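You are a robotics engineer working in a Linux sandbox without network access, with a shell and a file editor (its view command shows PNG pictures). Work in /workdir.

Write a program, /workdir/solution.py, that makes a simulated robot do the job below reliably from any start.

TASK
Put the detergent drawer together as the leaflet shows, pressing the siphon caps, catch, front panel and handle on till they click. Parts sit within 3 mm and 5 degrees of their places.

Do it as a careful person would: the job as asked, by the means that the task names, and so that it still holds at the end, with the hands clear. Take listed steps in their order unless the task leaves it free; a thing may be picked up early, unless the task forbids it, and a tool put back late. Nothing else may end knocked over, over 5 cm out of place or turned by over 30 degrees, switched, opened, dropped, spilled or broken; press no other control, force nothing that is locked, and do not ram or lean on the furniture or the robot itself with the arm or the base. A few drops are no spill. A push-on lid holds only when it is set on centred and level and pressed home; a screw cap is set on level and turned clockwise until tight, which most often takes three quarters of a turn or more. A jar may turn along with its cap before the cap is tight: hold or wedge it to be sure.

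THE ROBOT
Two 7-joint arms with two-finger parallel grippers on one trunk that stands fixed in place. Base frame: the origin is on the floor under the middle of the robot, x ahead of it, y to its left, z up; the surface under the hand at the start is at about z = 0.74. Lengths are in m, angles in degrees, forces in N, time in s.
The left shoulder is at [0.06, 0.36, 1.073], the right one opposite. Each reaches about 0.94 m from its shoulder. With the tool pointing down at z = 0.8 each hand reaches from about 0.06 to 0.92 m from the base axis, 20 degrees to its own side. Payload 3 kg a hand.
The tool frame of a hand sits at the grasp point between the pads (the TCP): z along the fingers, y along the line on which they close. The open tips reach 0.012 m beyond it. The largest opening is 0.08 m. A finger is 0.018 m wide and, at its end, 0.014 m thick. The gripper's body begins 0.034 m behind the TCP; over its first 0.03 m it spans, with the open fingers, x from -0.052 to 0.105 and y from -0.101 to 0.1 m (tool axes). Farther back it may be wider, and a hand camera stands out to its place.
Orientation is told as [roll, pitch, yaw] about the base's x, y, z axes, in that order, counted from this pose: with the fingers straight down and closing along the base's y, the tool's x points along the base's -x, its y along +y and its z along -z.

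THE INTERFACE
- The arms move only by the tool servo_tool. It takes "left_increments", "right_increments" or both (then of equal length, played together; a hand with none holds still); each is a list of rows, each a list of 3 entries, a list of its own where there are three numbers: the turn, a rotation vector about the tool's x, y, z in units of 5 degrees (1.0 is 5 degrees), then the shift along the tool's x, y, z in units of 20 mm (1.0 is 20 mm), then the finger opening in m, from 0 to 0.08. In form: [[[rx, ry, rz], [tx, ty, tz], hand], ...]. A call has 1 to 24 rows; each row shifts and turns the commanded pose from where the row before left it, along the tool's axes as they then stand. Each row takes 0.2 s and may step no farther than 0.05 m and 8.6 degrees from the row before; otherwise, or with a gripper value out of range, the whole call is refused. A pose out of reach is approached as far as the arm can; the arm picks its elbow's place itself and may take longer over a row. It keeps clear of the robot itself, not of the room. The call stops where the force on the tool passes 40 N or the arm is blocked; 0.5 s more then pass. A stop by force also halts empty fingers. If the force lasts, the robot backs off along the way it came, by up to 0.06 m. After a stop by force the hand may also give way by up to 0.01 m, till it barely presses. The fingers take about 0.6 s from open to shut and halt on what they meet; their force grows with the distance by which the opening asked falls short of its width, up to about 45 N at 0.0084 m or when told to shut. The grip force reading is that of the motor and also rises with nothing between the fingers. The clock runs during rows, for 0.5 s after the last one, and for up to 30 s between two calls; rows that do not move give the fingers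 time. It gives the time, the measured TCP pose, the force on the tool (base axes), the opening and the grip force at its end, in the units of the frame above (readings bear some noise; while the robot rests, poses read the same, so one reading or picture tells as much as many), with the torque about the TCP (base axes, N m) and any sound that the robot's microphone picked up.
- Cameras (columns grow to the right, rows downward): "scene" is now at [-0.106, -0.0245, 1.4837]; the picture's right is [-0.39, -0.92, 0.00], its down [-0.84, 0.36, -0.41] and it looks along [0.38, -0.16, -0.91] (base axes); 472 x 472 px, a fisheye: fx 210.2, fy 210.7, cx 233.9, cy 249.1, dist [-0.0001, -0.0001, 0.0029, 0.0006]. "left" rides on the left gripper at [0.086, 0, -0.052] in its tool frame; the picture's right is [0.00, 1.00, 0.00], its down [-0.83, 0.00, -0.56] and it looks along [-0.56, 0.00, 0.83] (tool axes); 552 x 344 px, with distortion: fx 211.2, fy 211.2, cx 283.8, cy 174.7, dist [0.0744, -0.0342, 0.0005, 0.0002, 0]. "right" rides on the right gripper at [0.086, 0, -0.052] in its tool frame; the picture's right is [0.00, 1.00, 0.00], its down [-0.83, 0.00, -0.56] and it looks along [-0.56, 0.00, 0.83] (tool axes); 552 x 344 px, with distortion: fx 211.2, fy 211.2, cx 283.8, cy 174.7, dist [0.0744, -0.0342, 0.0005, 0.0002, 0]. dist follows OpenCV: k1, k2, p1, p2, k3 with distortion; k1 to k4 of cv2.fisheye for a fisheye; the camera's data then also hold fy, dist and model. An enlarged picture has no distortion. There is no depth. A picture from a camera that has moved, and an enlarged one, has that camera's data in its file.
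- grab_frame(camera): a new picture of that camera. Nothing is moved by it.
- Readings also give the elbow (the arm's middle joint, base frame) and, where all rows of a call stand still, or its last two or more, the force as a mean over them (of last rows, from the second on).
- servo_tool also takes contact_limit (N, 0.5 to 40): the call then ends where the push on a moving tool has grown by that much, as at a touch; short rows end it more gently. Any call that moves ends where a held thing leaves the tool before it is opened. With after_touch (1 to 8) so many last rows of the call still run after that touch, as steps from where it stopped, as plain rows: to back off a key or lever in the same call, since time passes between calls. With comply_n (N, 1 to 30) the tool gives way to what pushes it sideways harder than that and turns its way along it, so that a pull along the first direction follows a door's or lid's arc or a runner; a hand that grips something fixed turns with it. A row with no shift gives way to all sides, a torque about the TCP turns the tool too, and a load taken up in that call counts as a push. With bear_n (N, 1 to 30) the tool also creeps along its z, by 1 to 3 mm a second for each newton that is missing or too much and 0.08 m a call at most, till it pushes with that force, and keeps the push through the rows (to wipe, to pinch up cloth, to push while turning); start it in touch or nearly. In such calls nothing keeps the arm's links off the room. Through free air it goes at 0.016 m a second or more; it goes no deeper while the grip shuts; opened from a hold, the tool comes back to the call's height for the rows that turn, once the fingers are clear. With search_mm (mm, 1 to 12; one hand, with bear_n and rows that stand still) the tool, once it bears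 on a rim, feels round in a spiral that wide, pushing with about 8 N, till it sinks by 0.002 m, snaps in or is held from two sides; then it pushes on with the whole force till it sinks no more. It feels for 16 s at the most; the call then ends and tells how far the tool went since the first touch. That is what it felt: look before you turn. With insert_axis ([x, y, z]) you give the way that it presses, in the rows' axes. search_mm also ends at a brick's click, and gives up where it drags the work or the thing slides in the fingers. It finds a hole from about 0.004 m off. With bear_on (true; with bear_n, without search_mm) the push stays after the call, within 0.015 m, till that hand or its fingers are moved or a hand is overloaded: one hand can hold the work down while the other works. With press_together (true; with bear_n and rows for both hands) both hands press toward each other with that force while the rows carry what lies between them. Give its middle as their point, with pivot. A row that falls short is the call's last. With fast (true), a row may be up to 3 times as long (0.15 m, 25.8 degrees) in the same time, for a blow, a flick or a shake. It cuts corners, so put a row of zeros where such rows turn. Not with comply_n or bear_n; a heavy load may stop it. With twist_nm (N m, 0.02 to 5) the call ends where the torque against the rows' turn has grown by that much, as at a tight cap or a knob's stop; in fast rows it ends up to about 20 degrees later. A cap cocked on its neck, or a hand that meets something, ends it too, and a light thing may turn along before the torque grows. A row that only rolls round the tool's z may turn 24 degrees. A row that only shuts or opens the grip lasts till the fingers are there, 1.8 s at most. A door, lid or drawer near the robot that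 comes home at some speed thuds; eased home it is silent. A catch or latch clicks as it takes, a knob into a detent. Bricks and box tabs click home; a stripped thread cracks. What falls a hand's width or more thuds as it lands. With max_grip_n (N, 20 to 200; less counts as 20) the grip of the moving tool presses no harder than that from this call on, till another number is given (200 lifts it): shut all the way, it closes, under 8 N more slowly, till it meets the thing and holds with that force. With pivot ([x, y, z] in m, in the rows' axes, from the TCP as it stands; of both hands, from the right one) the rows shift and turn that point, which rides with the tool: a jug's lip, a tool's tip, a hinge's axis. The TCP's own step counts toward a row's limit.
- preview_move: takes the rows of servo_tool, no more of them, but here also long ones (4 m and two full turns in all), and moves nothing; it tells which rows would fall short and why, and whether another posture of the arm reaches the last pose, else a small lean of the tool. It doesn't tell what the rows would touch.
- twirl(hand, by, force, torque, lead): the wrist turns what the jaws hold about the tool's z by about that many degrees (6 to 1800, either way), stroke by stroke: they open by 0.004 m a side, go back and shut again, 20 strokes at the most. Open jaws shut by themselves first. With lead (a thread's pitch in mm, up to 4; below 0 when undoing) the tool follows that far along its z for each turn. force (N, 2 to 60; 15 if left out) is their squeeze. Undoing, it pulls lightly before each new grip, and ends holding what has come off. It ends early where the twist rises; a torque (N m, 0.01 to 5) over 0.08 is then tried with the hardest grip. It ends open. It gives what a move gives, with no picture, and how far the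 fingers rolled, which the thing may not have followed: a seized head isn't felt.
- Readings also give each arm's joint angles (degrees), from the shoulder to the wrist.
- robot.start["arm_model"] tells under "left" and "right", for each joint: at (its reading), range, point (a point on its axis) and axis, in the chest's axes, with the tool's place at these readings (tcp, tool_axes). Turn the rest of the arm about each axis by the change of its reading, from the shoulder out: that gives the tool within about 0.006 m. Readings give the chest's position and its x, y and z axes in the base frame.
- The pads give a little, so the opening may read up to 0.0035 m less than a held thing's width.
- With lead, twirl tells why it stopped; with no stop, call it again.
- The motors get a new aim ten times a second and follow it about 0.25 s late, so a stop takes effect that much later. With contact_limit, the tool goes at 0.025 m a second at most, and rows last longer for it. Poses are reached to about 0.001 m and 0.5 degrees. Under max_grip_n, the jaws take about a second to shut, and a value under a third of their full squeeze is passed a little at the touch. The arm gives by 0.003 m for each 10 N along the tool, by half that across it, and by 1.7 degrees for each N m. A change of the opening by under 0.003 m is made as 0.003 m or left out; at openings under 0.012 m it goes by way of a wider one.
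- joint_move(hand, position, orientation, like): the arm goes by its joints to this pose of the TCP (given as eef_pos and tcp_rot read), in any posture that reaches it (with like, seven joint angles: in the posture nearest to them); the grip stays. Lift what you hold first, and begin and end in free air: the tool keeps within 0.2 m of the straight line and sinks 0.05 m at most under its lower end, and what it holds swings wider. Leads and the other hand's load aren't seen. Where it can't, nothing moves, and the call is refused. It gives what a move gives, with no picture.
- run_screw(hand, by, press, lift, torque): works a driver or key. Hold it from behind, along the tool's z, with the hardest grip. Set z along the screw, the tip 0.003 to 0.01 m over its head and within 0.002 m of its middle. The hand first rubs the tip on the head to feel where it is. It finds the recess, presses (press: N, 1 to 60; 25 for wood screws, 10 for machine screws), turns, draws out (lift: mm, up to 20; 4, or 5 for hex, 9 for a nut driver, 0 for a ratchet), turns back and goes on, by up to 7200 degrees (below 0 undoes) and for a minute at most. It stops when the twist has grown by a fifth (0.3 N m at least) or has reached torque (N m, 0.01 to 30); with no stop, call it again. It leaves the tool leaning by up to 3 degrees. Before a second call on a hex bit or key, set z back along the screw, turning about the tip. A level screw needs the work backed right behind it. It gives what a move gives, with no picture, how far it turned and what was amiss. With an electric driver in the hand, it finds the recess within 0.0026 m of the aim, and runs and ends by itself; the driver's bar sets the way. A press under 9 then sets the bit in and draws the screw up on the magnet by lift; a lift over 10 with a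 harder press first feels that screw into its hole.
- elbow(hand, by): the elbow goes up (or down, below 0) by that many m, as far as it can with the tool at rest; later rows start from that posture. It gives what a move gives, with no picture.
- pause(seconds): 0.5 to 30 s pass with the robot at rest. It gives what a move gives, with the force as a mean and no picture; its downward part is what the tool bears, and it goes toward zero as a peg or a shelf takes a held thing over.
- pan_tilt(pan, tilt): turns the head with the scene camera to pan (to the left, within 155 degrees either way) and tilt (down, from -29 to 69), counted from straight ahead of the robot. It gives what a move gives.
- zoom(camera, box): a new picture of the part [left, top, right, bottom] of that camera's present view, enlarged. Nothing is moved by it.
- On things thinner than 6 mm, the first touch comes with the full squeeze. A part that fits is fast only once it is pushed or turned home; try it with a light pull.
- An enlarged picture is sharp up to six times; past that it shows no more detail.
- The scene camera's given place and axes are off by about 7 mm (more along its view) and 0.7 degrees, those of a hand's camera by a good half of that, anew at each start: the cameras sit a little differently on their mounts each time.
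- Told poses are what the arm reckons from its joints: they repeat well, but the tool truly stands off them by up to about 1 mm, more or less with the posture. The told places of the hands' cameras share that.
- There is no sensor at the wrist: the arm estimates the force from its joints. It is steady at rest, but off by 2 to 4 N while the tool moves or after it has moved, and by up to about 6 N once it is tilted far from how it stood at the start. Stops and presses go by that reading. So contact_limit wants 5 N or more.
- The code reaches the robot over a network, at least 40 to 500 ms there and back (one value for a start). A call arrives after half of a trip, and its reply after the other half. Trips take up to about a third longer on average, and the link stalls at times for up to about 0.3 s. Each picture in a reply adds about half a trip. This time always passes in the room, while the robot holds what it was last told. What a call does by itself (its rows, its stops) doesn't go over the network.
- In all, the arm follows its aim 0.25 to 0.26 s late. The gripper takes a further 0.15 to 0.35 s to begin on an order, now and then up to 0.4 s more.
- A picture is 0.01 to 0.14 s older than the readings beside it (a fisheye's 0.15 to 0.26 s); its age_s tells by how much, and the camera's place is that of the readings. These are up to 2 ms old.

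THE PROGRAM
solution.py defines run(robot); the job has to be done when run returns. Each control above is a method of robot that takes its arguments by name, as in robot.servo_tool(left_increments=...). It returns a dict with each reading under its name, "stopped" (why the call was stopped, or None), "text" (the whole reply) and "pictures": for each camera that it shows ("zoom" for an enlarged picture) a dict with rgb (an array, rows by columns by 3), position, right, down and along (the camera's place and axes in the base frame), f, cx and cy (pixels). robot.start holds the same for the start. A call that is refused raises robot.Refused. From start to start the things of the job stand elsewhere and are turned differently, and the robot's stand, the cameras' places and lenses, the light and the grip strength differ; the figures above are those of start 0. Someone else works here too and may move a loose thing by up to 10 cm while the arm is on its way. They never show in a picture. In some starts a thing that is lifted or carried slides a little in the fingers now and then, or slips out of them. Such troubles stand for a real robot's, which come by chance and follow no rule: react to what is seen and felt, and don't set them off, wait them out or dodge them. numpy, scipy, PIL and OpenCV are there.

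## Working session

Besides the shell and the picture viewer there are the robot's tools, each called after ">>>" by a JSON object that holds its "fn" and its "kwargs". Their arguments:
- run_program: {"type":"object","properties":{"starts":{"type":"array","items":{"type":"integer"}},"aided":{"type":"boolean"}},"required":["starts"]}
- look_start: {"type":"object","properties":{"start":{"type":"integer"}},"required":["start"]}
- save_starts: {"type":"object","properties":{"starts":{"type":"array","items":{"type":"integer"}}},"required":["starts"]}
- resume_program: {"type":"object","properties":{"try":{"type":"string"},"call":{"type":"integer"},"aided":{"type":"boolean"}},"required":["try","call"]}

Start 0 reads:
t: 0.0
left_eef_pos: [0.4644, 0.2232, 1.0624]
left_tcp_rot: [0.0, 0.0, -0.1]
left_contact_force: [0.0, 0.0, 0.0]
left_ft_torque: [0.0, 0.0, 0.0]
left_grip_width: 0.08
left_grip_force: 0.1
left_joint angles: [9.4, -20.5, 8.8, 141.5, 3.6, 58.9, 15.7]
left_elbow: [0.0241, 0.3531, 1.398]
right_eef_pos: [0.4739, -0.2533, 1.0475]
right_tcp_rot: [0.0, 0.1, -0.1]
right_contact_force: [0.0, 0.0, 0.0]
right_ft_torque: [0.0, 0.0, 0.0]
right_grip_width: 0.08
right_grip_force: 0.0
right_joint angles: [5.9, -19.3, 8.2, 142.7, 3.3, 56.6, 11.9]
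right_elbow: [0.031, -0.351, 1.3979]
chest position: [-0.0, -0.0, 1.073]
chest axes: [[1.0, -0.0002, 0.0], [0.0002, 1.0, 0.0], [0.0, 0.0, 1.0]]
head pan, tilt: [-22.9, 65.8]
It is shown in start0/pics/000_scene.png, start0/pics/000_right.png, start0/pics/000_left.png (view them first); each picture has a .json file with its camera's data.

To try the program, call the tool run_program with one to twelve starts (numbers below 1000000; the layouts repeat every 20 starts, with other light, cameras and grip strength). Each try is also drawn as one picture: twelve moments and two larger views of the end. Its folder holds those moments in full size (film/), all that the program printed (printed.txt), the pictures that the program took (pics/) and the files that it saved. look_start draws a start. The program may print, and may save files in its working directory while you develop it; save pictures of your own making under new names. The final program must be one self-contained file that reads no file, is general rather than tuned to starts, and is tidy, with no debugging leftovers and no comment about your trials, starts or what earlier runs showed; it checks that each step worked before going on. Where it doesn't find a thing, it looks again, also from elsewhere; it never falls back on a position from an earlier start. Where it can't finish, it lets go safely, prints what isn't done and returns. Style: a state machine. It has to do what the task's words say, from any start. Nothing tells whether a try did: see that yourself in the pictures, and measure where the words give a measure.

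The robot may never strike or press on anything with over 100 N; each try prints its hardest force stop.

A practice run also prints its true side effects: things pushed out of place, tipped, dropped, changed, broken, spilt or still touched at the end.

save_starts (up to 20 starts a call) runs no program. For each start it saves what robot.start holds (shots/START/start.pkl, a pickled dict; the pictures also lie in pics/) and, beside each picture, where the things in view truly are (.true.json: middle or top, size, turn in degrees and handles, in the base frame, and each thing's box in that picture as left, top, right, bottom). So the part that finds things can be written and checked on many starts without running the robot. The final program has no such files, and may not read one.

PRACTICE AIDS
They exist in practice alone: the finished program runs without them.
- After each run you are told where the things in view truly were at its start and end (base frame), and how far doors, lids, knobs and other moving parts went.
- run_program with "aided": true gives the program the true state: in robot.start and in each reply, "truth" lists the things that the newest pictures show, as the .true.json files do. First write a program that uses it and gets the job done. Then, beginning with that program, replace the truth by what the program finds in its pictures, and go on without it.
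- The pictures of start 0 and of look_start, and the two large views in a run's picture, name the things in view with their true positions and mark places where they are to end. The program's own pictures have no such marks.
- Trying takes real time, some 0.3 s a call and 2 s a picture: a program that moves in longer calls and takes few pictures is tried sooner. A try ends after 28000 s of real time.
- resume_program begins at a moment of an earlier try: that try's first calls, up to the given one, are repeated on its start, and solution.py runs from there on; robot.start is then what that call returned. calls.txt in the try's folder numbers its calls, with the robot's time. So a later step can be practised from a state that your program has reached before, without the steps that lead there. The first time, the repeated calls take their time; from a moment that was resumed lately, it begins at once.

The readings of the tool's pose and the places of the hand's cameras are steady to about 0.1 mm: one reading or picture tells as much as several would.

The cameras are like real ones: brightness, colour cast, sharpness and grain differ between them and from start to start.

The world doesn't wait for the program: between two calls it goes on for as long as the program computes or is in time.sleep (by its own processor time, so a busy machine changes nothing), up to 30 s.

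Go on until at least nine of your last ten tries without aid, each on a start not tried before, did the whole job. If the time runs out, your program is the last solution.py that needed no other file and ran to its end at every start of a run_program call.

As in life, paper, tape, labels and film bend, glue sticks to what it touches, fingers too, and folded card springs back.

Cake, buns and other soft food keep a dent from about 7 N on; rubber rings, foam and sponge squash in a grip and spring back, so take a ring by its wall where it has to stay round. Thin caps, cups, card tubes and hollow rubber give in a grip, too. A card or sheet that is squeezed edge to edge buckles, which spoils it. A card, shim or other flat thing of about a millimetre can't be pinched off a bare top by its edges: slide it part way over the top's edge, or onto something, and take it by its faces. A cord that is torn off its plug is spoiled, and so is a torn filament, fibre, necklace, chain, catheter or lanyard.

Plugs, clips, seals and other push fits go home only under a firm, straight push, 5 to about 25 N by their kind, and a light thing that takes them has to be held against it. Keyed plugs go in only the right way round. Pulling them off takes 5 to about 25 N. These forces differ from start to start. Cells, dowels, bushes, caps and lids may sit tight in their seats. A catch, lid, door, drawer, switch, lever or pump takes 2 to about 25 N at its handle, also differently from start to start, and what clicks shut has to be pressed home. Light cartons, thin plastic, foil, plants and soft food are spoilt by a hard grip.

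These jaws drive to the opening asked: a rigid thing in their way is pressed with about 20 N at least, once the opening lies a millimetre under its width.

```bash
cd /workdir; ls -laR . | head -50; for f in start0/pics/*.json; do echo $f; cat $f; echo; done; nproc; free -g; python3 -c "import numpy, scipy, cv2, PIL; print(numpy.__version__, scipy.__version__, cv2.__version__, PIL.__version__)"; python3 --version
```

```text
.:
total 16
drwxr-xr-x  4 agent agent 4096 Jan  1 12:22 .
drwxr-xr-x 22 root  root  4096 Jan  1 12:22 ..
drwxr-xr-x  2 agent agent 4096 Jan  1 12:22 pics
drwxr-xr-x  3 agent agent 4096 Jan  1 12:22 start0

./pics:
total 8
drwxr-xr-x 2 agent agent 4096 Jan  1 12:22 .
drwxr-xr-x 4 agent agent 4096 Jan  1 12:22 ..

./start0:
total 12
drwxr-xr-x 3 agent agent 4096 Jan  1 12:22 .
drwxr-xr-x 4 agent agent 4096 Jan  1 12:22 ..
drwxr-xr-x 2 agent agent 4096 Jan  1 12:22 pics

./start0/pics:
total 844
drwxr-xr-x 2 agent agent   4096 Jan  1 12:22 .
drwxr-xr-x 3 agent agent   4096 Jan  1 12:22 ..
-rw-r--r-- 1 agent agent    273 Jan  1  1970 000_left.json
-rw-r--r-- 1 agent agent 243456 Jan  1  1970 000_left.png
-rw-r--r-- 1 agent agent    274 Jan  1  1970 000_right.json
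-rw-r--r-- 1 agent agent 284510 Jan  1  1970 000_right.png
-rw-r--r-- 1 agent agent    277 Jan  1  1970 000_scene.json
-rw-r--r-- 1 agent agent 311291 Jan  1  1970 000_scene.png
start0/pics/000_left.json
{"position": [0.3777, 0.2224, 1.1141], "right": [0.0025, 1.0, 0.0007], "down": [0.8261, -0.0024, 0.5634], "along": [0.5634, -0.0009, -0.8261], "f": 211.2, "cx": 283.8, "cy": 174.7, "fy": 211.2, "dist": [0.0744, -0.0342, 0.0005, 0.0002, 0], "model": "radial", "age_s": 0.04}
start0/pics/000_right.json
{"position": [0.3876, -0.253, 1.0998], "right": [0.0032, 1.0, 0.0014], "down": [0.8268, -0.0035, 0.5626], "along": [0.5626, -0.0006, -0.8268], "f": 211.2, "cx": 283.8, "cy": 174.7, "fy": 211.2, "dist": [0.0744, -0.0342, 0.0005, 0.0002, 0], "model": "radial", "age_s": 0.045}
start0/pics/000_scene.json
{"position": [-0.106, -0.0245, 1.4837], "right": [-0.3894, -0.9211, 0.0], "down": [-0.8402, 0.3552, -0.4098], "along": [0.3775, -0.1596, -0.9122], "f": 210.2, "cx": 233.9, "cy": 249.1, "fy": 210.7, "dist": [-0.0001, -0.0001, 0.0029, 0.0006], "model": "fisheye", "age_s": 0.252}
2
               total        used        free      shared  buff/cache   available
Mem:               3           0           3           0           0           3
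Swap:              0           0           0
2.3.5 1.16.1 4.12.0 12.3.0
Python 3.13.15
```

View /workdir/start0/pics/000_scene.png

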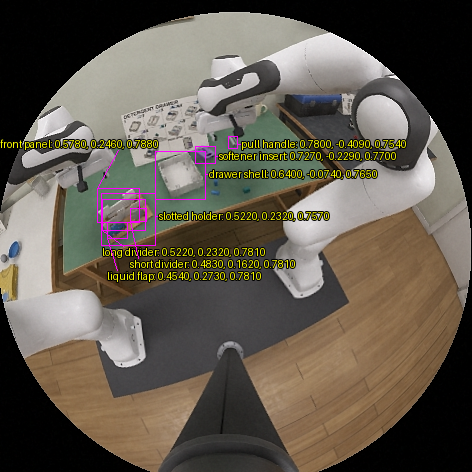

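View /workdir/start0/pics/000_right.png

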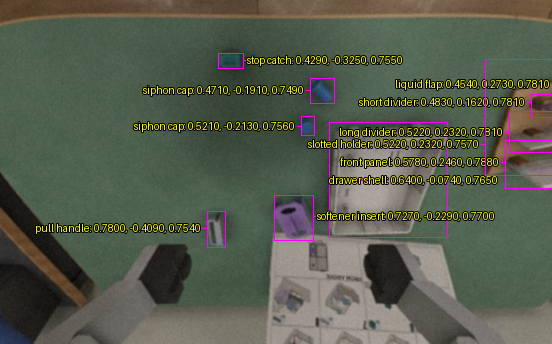

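View /workdir/start0/pics/000_left.png

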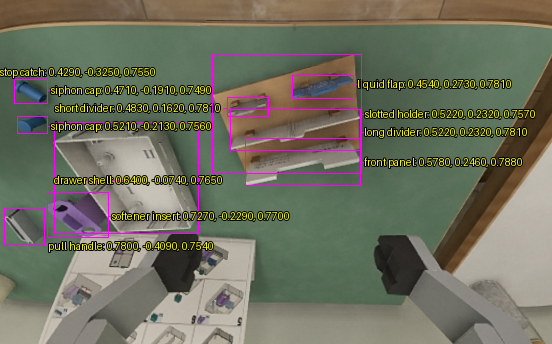

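>>> {"fn": "save_starts", "kwargs": {"starts": [0,1,2,3,4,5,6,7,8,9,10,11,12,13,14,15,16,17,18,19]}}

```text
shots/0: start.pkl, pics/000_scene.true.json, pics/000_right.true.json, pics/000_left.true.json
shots/1: start.pkl, pics/000_scene.true.json, pics/000_right.true.json, pics/000_left.true.json
shots/2: start.pkl, pics/000_scene.true.json, pics/000_right.true.json, pics/000_left.true.json
shots/3: start.pkl, pics/000_scene.true.json, pics/000_right.true.json, pics/000_left.true.json
shots/4: start.pkl, pics/000_scene.true.json, pics/000_right.true.json, pics/000_left.true.json
shots/5: start.pkl, pics/000_scene.true.json, pics/000_right.true.json, pics/000_left.true.json
shots/6: start.pkl, pics/000_scene.true.json, pics/000_right.true.json, pics/000_left.true.json
shots/7: start.pkl, pics/000_scene.true.json, pics/000_right.true.json, pics/000_left.true.json
shots/8: start.pkl, pics/000_scene.true.json, pics/000_right.true.json, pics/000_left.true.json
shots/9: start.pkl, pics/000_scene.true.json, pics/000_right.true.json, pics/000_left.true.json
shots/10: start.pkl, pics/000_scene.true.json, pics/000_right.true.json, pics/000_left.true.json
shots/11: start.pkl, pics/000_scene.true.json, pics/000_right.true.json, pics/000_left.true.json
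shots/12: start.pkl, pics/000_scene.true.json, pics/000_right.true.json, pics/000_left.true.json
shots/13: start.pkl, pics/000_scene.true.json, pics/000_right.true.json, pics/000_left.true.json
shots/14: start.pkl, pics/000_scene.true.json, pics/000_right.true.json, pics/000_left.true.json
shots/15: start.pkl, pics/000_scene.true.json, pics/000_right.true.json, pics/000_left.true.json
shots/16: start.pkl, pics/000_scene.true.json, pics/000_right.true.json, pics/000_left.true.json
shots/17: start.pkl, pics/000_scene.true.json, pics/000_right.true.json, pics/000_left.true.json
shots/18: start.pkl, pics/000_scene.true.json, pics/000_right.true.json, pics/000_left.true.json
shots/19: start.pkl, pics/000_scene.true.json, pics/000_right.true.json, pics/000_left.true.json
```

>>> {"fn": "look_start", "kwargs": {"start": 1}}

```text
t: 0.0
left_eef_pos: [0.5282, 0.2366, 0.9887]
left_tcp_rot: [0.0, 0.0, 0.0]
left_contact_force: [0.0, 0.0, 0.0]
left_ft_torque: [0.0, 0.0, 0.0]
left_grip_width: 0.08
left_grip_force: 0.1
left_joint angles: [9.1, -4.5, 5.6, 137.0, 0.6, 47.5, 14.3]
left_elbow: [0.1149, 0.343, 1.3942]
right_eef_pos: [0.5745, -0.327, 1.0634]
right_tcp_rot: [0.0, 0.0, 0.0]
right_contact_force: [0.0, 0.0, 0.0]
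right_ft_torque: [0.0, 0.0, 0.0]
right_grip_width: 0.08
right_grip_force: 0.0
right_joint angles: [1.2, -4.9, 2.4, 125.5, 0.2, 59.4, 3.6]
right_elbow: [0.115, -0.3553, 1.395]
chest position: [-0.0002, -0.0, 1.073]
chest axes: [[1.0, -0.0002, 0.0], [0.0002, 1.0, 0.0], [0.0, 0.0, 1.0]]
head pan, tilt: [-8.7, 43.9]
pictures: runs/002_start1/pics/000_scene.png, runs/002_start1/pics/000_right.png, runs/002_start1/pics/000_left.png
```

```bash
cd /workdir; for c in scene left right; do cat shots/0/pics/000_$c.true.json; echo; echo; done; python3 -c "
import pickle
d=pickle.load(open('shots/0/start.pkl','rb'))
for k,v in d.items():
    if k=='pictures':
        for c,p in v.items():
            print(c,{a:(b if a!='rgb' else b.shape) for a,b in p.items()})
    else: print(k,repr(v))
"
```

```text
{"time_s": 0.0, "things": [{"name": "drawer shell", "centre": [0.64, -0.074, 0.765], "size": [0.167, 0.227, 0.05], "yaw": -86.0, "tilt": 0, "foot_top_z": [0.74, 0.79], "box": [155, 151, 205, 199]}, {"name": "long divider", "centre": [0.522, 0.232, 0.781], "size": [0.013, 0.213, 0.062], "yaw": 14.0, "tilt": 0, "foot_top_z": [0.75, 0.812], "box": [102, 199, 145, 230]}, {"name": "short divider", "centre": [0.483, 0.162, 0.781], "size": [0.062, 0.003, 0.062], "yaw": -76.0, "tilt": 0, "foot_top_z": [0.75, 0.812], "box": [130, 208, 146, 221]}, {"name": "liquid flap", "centre": [0.454, 0.273, 0.781], "size": [0.086, 0.003, 0.062], "yaw": -76.0, "tilt": 0, "foot_top_z": [0.75, 0.812], "box": [107, 222, 127, 238]}, {"name": "softener insert", "centre": [0.727, -0.229, 0.77], "size": [0.062, 0.104, 0.06], "yaw": -70.0, "tilt": 0, "foot_top_z": [0.74, 0.8], "box": [195, 146, 215, 163]}, {"name": "siphon cap", "centre": [0.471, -0.191, 0.749], "size": [0.021, 0.021, 0.033], "yaw": 49.0, "tilt":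 85, "foot_top_z": [0.738, 0.761]}, {"name": "siphon cap", "centre": [0.521, -0.213, 0.756], "size": [0.021, 0.021, 0.033], "yaw": -60.0, "tilt": 0, "foot_top_z": [0.74, 0.773]}, {"name": "stop catch", "centre": [0.429, -0.325, 0.755], "size": [0.028, 0.016, 0.031], "yaw": -90.0, "tilt": 0, "foot_top_z": [0.74, 0.771]}, {"name": "front panel", "centre": [0.578, 0.246, 0.788], "size": [0.19, 0.014, 0.076], "yaw": -76.0, "tilt": 0, "foot_top_z": [0.75, 0.826], "box": [97, 188, 139, 222]}, {"name": "pull handle", "centre": [0.78, -0.409, 0.754], "size": [0.092, 0.029, 0.028], "yaw": -4.0, "tilt": 0, "foot_top_z": [0.74, 0.768], "box": [228, 136, 237, 148]}, {"name": "slotted holder", "centre": [0.522, 0.232, 0.757], "size": [0.23, 0.16, 0.034], "yaw": -76.0, "tilt": 0, "foot_top_z": [0.74, 0.774], "box": [101, 193, 155, 245]}]}

{"time_s": 0.0, "things": [{"name": "drawer shell", "centre": [0.64, -0.074, 0.765], "size": [0.167, 0.227, 0.05], "yaw": -86.0, "tilt": 0, "foot_top_z": [0.74, 0.79], "box": [54, 122, 198, 233]}, {"name": "long divider", "centre": [0.522, 0.232, 0.781], "size": [0.013, 0.213, 0.062], "yaw": 14.0, "tilt": 0, "foot_top_z": [0.75, 0.812], "box": [230, 109, 360, 150]}, {"name": "short divider", "centre": [0.483, 0.162, 0.781], "size": [0.062, 0.003, 0.062], "yaw": -76.0, "tilt": 0, "foot_top_z": [0.75, 0.812], "box": [227, 97, 268, 116]}, {"name": "liquid flap", "centre": [0.454, 0.273, 0.781], "size": [0.086, 0.003, 0.062], "yaw": -76.0, "tilt": 0, "foot_top_z": [0.75, 0.812], "box": [292, 75, 353, 98]}, {"name": "softener insert", "centre": [0.727, -0.229, 0.77], "size": [0.062, 0.104, 0.06], "yaw": -70.0, "tilt": 0, "foot_top_z": [0.74, 0.8], "box": [47, 192, 108, 237]}, {"name": "siphon cap", "centre": [0.471, -0.191, 0.749], "size": [0.021, 0.021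, 0.033], "yaw": 49.0, "tilt": 85, "foot_top_z": [0.738, 0.761], "box": [14, 79, 47, 103]}, {"name": "siphon cap", "centre": [0.521, -0.213, 0.756], "size": [0.021, 0.021, 0.033], "yaw": -60.0, "tilt": 0, "foot_top_z": [0.74, 0.773], "box": [17, 116, 47, 133]}, {"name": "stop catch", "centre": [0.429, -0.325, 0.755], "size": [0.028, 0.016, 0.031], "yaw": -90.0, "tilt": 0, "foot_top_z": [0.74, 0.771], "box": [-36, 66, -26, 81]}, {"name": "front panel", "centre": [0.578, 0.246, 0.788], "size": [0.19, 0.014, 0.076], "yaw": -76.0, "tilt": 0, "foot_top_z": [0.75, 0.826], "box": [245, 138, 360, 185]}, {"name": "pull handle", "centre": [0.78, -0.409, 0.754], "size": [0.092, 0.029, 0.028], "yaw": -4.0, "tilt": 0, "foot_top_z": [0.74, 0.768], "box": [4, 208, 44, 244]}, {"name": "slotted holder", "centre": [0.522, 0.232, 0.757], "size": [0.23, 0.16, 0.034], "yaw": -76.0, "tilt": 0, "foot_top_z": [0.74, 0.774], "box": [212, 54, 361, 173]}]}

{"time_s": 0.0, "things": [{"name": "drawer shell", "centre": [0.64, -0.074, 0.765], "size": [0.167, 0.227, 0.05], "yaw": -86.0, "tilt": 0, "foot_top_z": [0.74, 0.79], "box": [329, 122, 447, 237]}, {"name": "long divider", "centre": [0.522, 0.232, 0.781], "size": [0.013, 0.213, 0.062], "yaw": 14.0, "tilt": 0, "foot_top_z": [0.75, 0.812], "box": [509, 111, 613, 152]}, {"name": "short divider", "centre": [0.483, 0.162, 0.781], "size": [0.062, 0.003, 0.062], "yaw": -76.0, "tilt": 0, "foot_top_z": [0.75, 0.812], "box": [531, 94, 596, 117]}, {"name": "liquid flap", "centre": [0.454, 0.273, 0.781], "size": [0.086, 0.003, 0.062], "yaw": -76.0, "tilt": 0, "foot_top_z": [0.75, 0.812], "box": [592, 86, 608, 101]}, {"name": "softener insert", "centre": [0.727, -0.229, 0.77], "size": [0.062, 0.104, 0.06], "yaw": -70.0, "tilt": 0, "foot_top_z": [0.74, 0.8],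 "box": [274, 195, 313, 240]}, {"name": "siphon cap", "centre": [0.471, -0.191, 0.749], "size": [0.021, 0.021, 0.033], "yaw": 49.0, "tilt": 85, "foot_top_z": [0.738, 0.761], "box": [310, 78, 334, 103]}, {"name": "siphon cap", "centre": [0.521, -0.213, 0.756], "size": [0.021, 0.021, 0.033], "yaw": -60.0, "tilt": 0, "foot_top_z": [0.74, 0.773], "box": [301, 116, 314, 135]}, {"name": "stop catch", "centre": [0.429, -0.325, 0.755], "size": [0.028, 0.016, 0.031], "yaw": -90.0, "tilt": 0, "foot_top_z": [0.74, 0.771], "box": [218, 53, 243, 68]}, {"name": "front panel", "centre": [0.578, 0.246, 0.788], "size": [0.19, 0.014, 0.076], "yaw": -76.0, "tilt": 0, "foot_top_z": [0.75, 0.826], "box": [505, 140, 613, 188]}, {"name": "pull handle", "centre": [0.78, -0.409, 0.754], "size": [0.092, 0.029, 0.028], "yaw": -4.0, "tilt": 0, "foot_top_z": [0.74, 0.768], "box": [207, 211, 225, 247]}, {"name": "slotted holder", "centre": [0.522, 0.232, 0.757], "size": [0.23, 0.16, 0.034], "yaw": -76.0, "tilt": 0, "foot_top_z": [0.74, 0.774], "box": [485, 59, 613, 175]}]}

stopped None
text 't: 0.0\nleft_eef_pos: [0.4644, 0.2232, 1.0624]\nleft_tcp_rot: [0.0, 0.0, -0.1]\nleft_contact_force: [0.0, 0.0, 0.0]\nleft_ft_torque: [0.0, 0.0, 0.0]\nleft_grip_width: 0.08\nleft_grip_force: 0.1\nleft_joint angles: [9.4, -20.5, 8.8, 141.5, 3.6, 58.9, 15.7]\nleft_elbow: [0.0241, 0.3531, 1.398]\nright_eef_pos: [0.4739, -0.2533, 1.0475]\nright_tcp_rot: [0.0, 0.1, -0.1]\nright_contact_force: [0.0, 0.0, 0.0]\nright_ft_torque: [0.0, 0.0, 0.0]\nright_grip_width: 0.08\nright_grip_force: 0.0\nright_joint angles: [5.9, -19.3, 8.2, 142.7, 3.3, 56.6, 11.9]\nright_elbow: [0.031, -0.351, 1.3979]\nchest position: [-0.0, -0.0, 1.073]\nchest axes: [[1.0, -0.0002, 0.0], [0.0002, 1.0, 0.0], [0.0, 0.0, 1.0]]\nhead pan, tilt: [-22.9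, 65.8]'
t 0.0
left_eef_pos [0.4644, 0.2232, 1.0624]
left_tcp_rot [0.0, 0.0, -0.1]
left_contact_force [0.0, 0.0, 0.0]
left_ft_torque [0.0, 0.0, 0.0]
left_grip_width 0.08
left_grip_force 0.1
left_joint angles [9.4, -20.5, 8.8, 141.5, 3.6, 58.9, 15.7]
left_elbow [0.0241, 0.3531, 1.398]
right_eef_pos [0.4739, -0.2533, 1.0475]
right_tcp_rot [0.0, 0.1, -0.1]
right_contact_force [0.0, 0.0, 0.0]
right_ft_torque [0.0, 0.0, 0.0]
right_grip_width 0.08
right_grip_force 0.0
right_joint angles [5.9, -19.3, 8.2, 142.7, 3.3, 56.6, 11.9]
right_elbow [0.031, -0.351, 1.3979]
chest position [-0.0, -0.0, 1.073]
chest axes [[1.0, -0.0002, 0.0], [0.0002, 1.0, 0.0], [0.0, 0.0, 1.0]]
head pan, tilt [-22.9, 65.8]
scene {'position': array([-0.106 , -0.0245,  1.4837]), 'right': array([-0.3894, -0.9211,  0.    ]), 'down': array([-0.8402,  0.3552, -0.4098]), 'along': array([ 0.3775, -0.1596, -0.9122]), 'f': 210.2, 'cx': 233.9, 'cy': 249.1, 'fy': 210.7, 'dist': array([-0.0001, -0.0001,  0.0029,  0.0006]), 'model': 'fisheye', 'age_s': 0.252, 'rgb': (472, 472, 3)}
right {'position': array([ 0.3876, -0.253 ,  1.0998]), 'right': array([0.0032, 1.    , 0.0014]), 'down': array([ 0.8268, -0.0035,  0.5626]), 'along': array([ 5.626e-01, -6.000e-04, -8.268e-01]), 'f': 211.2, 'cx': 283.8, 'cy': 174.7, 'fy': 211.2, 'dist': array([ 0.0744, -0.0342,  0.0005,  0.0002,  0.    ]), 'model': 'radial', 'age_s': 0.045, 'rgb': (344, 552, 3)}
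left {'position': array([0.3777, 0.2224, 1.1141]), 'right': array([2.5e-03, 1.0e+00, 7.0e-04]), 'down': array([ 0.8261, -0.0024,  0.5634]), 'along': array([ 0.5634, -0.0009, -0.8261]), 'f': 211.2, 'cx': 283.8, 'cy': 174.7, 'fy': 211.2, 'dist': array([ 0.0744, -0.0342,  0.0005,  0.0002,  0.    ]), 'model': 'radial', 'age_s': 0.04, 'rgb': (344, 552, 3)}
arm_model {'left': {'at': [9.36, -20.55, 8.85, 141.5, 3.61, 58.92, 15.74], 'range': [[-164.0, 164.0], [-99.0, 99.0], [-164.0, 164.0], [6.0, 174.0], [-164.0, 164.0], [-33.0, 179.0], [-209.0, 119.0]], 'point': [[0.06, 0.36, 0.0], [0.06, 0.36, 0.0], [-0.0494, 0.378, 0.2959], [0.0238, 0.3531, 0.3245], [0.3797, 0.2471, 0.1965], [0.3797, 0.2471, 0.1965], [0.4643, 0.2232, 0.0894]], 'axis': [[0.0, 0.0, -1.0], [0.1626, 0.9867, 0.0], [0.3463, -0.0571, -0.9364], [0.3028, 0.9515, 0.054], [-0.8238, 0.2328, 0.5169], [0.272, 0.9623, 0.0001], [0.0007, -0.0003, 1.0]], 'slides': [False, False, False, False, False, False, False], 'tcp': [0.4642, 0.2233, -0.0106], 'tool_axes': [[-1.0, 0.0007, 0.0007], [0.0007, 1.0, 0.0003], [-0.0007, 0.0003, -1.0]]}, 'right': {'at': [5.94, -19.33, 8.18, 142.74, 3.32, 56.55, 11.92], 'range': [[-164.0, 164.0], [-99.0, 99.0], [-164.0, 164.0], [6.0, 174.0], [-164.0, 164.0], [-33.0, 179.0], [-209.0, 119.0]], 'point': [[0.06, -0.36, 0.0], [0.06, -0.36, 0.0], [-0.044, -0.3708, 0.2982], [0.0314, -0.3512, 0.3252], [0.3882, -0.2714, 0.1817], [0.3882, -0.2714, 0.1817], [0.4741, -0.2533, 0.0745]], 'axis': [[0.0, 0.0, 1.0], [-0.1035, 0.9946, 0.0], [-0.3293, -0.0343, 0.9436], [-0.236, 0.9706, -0.0471], [0.8156, 0.1715, -0.5526], [-0.205, 0.9788, 0.0012], [-0.0019, 0.0008, -1.0]], 'slides': [False, False, False, False, False, False, False], 'tcp': [0.4739, -0.2532, -0.0255], 'tool_axes': [[-1.0, 0.0015, 0.0019], [0.0015, 1.0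, 0.0008], [-0.0019, 0.0008, -1.0]]}}
```

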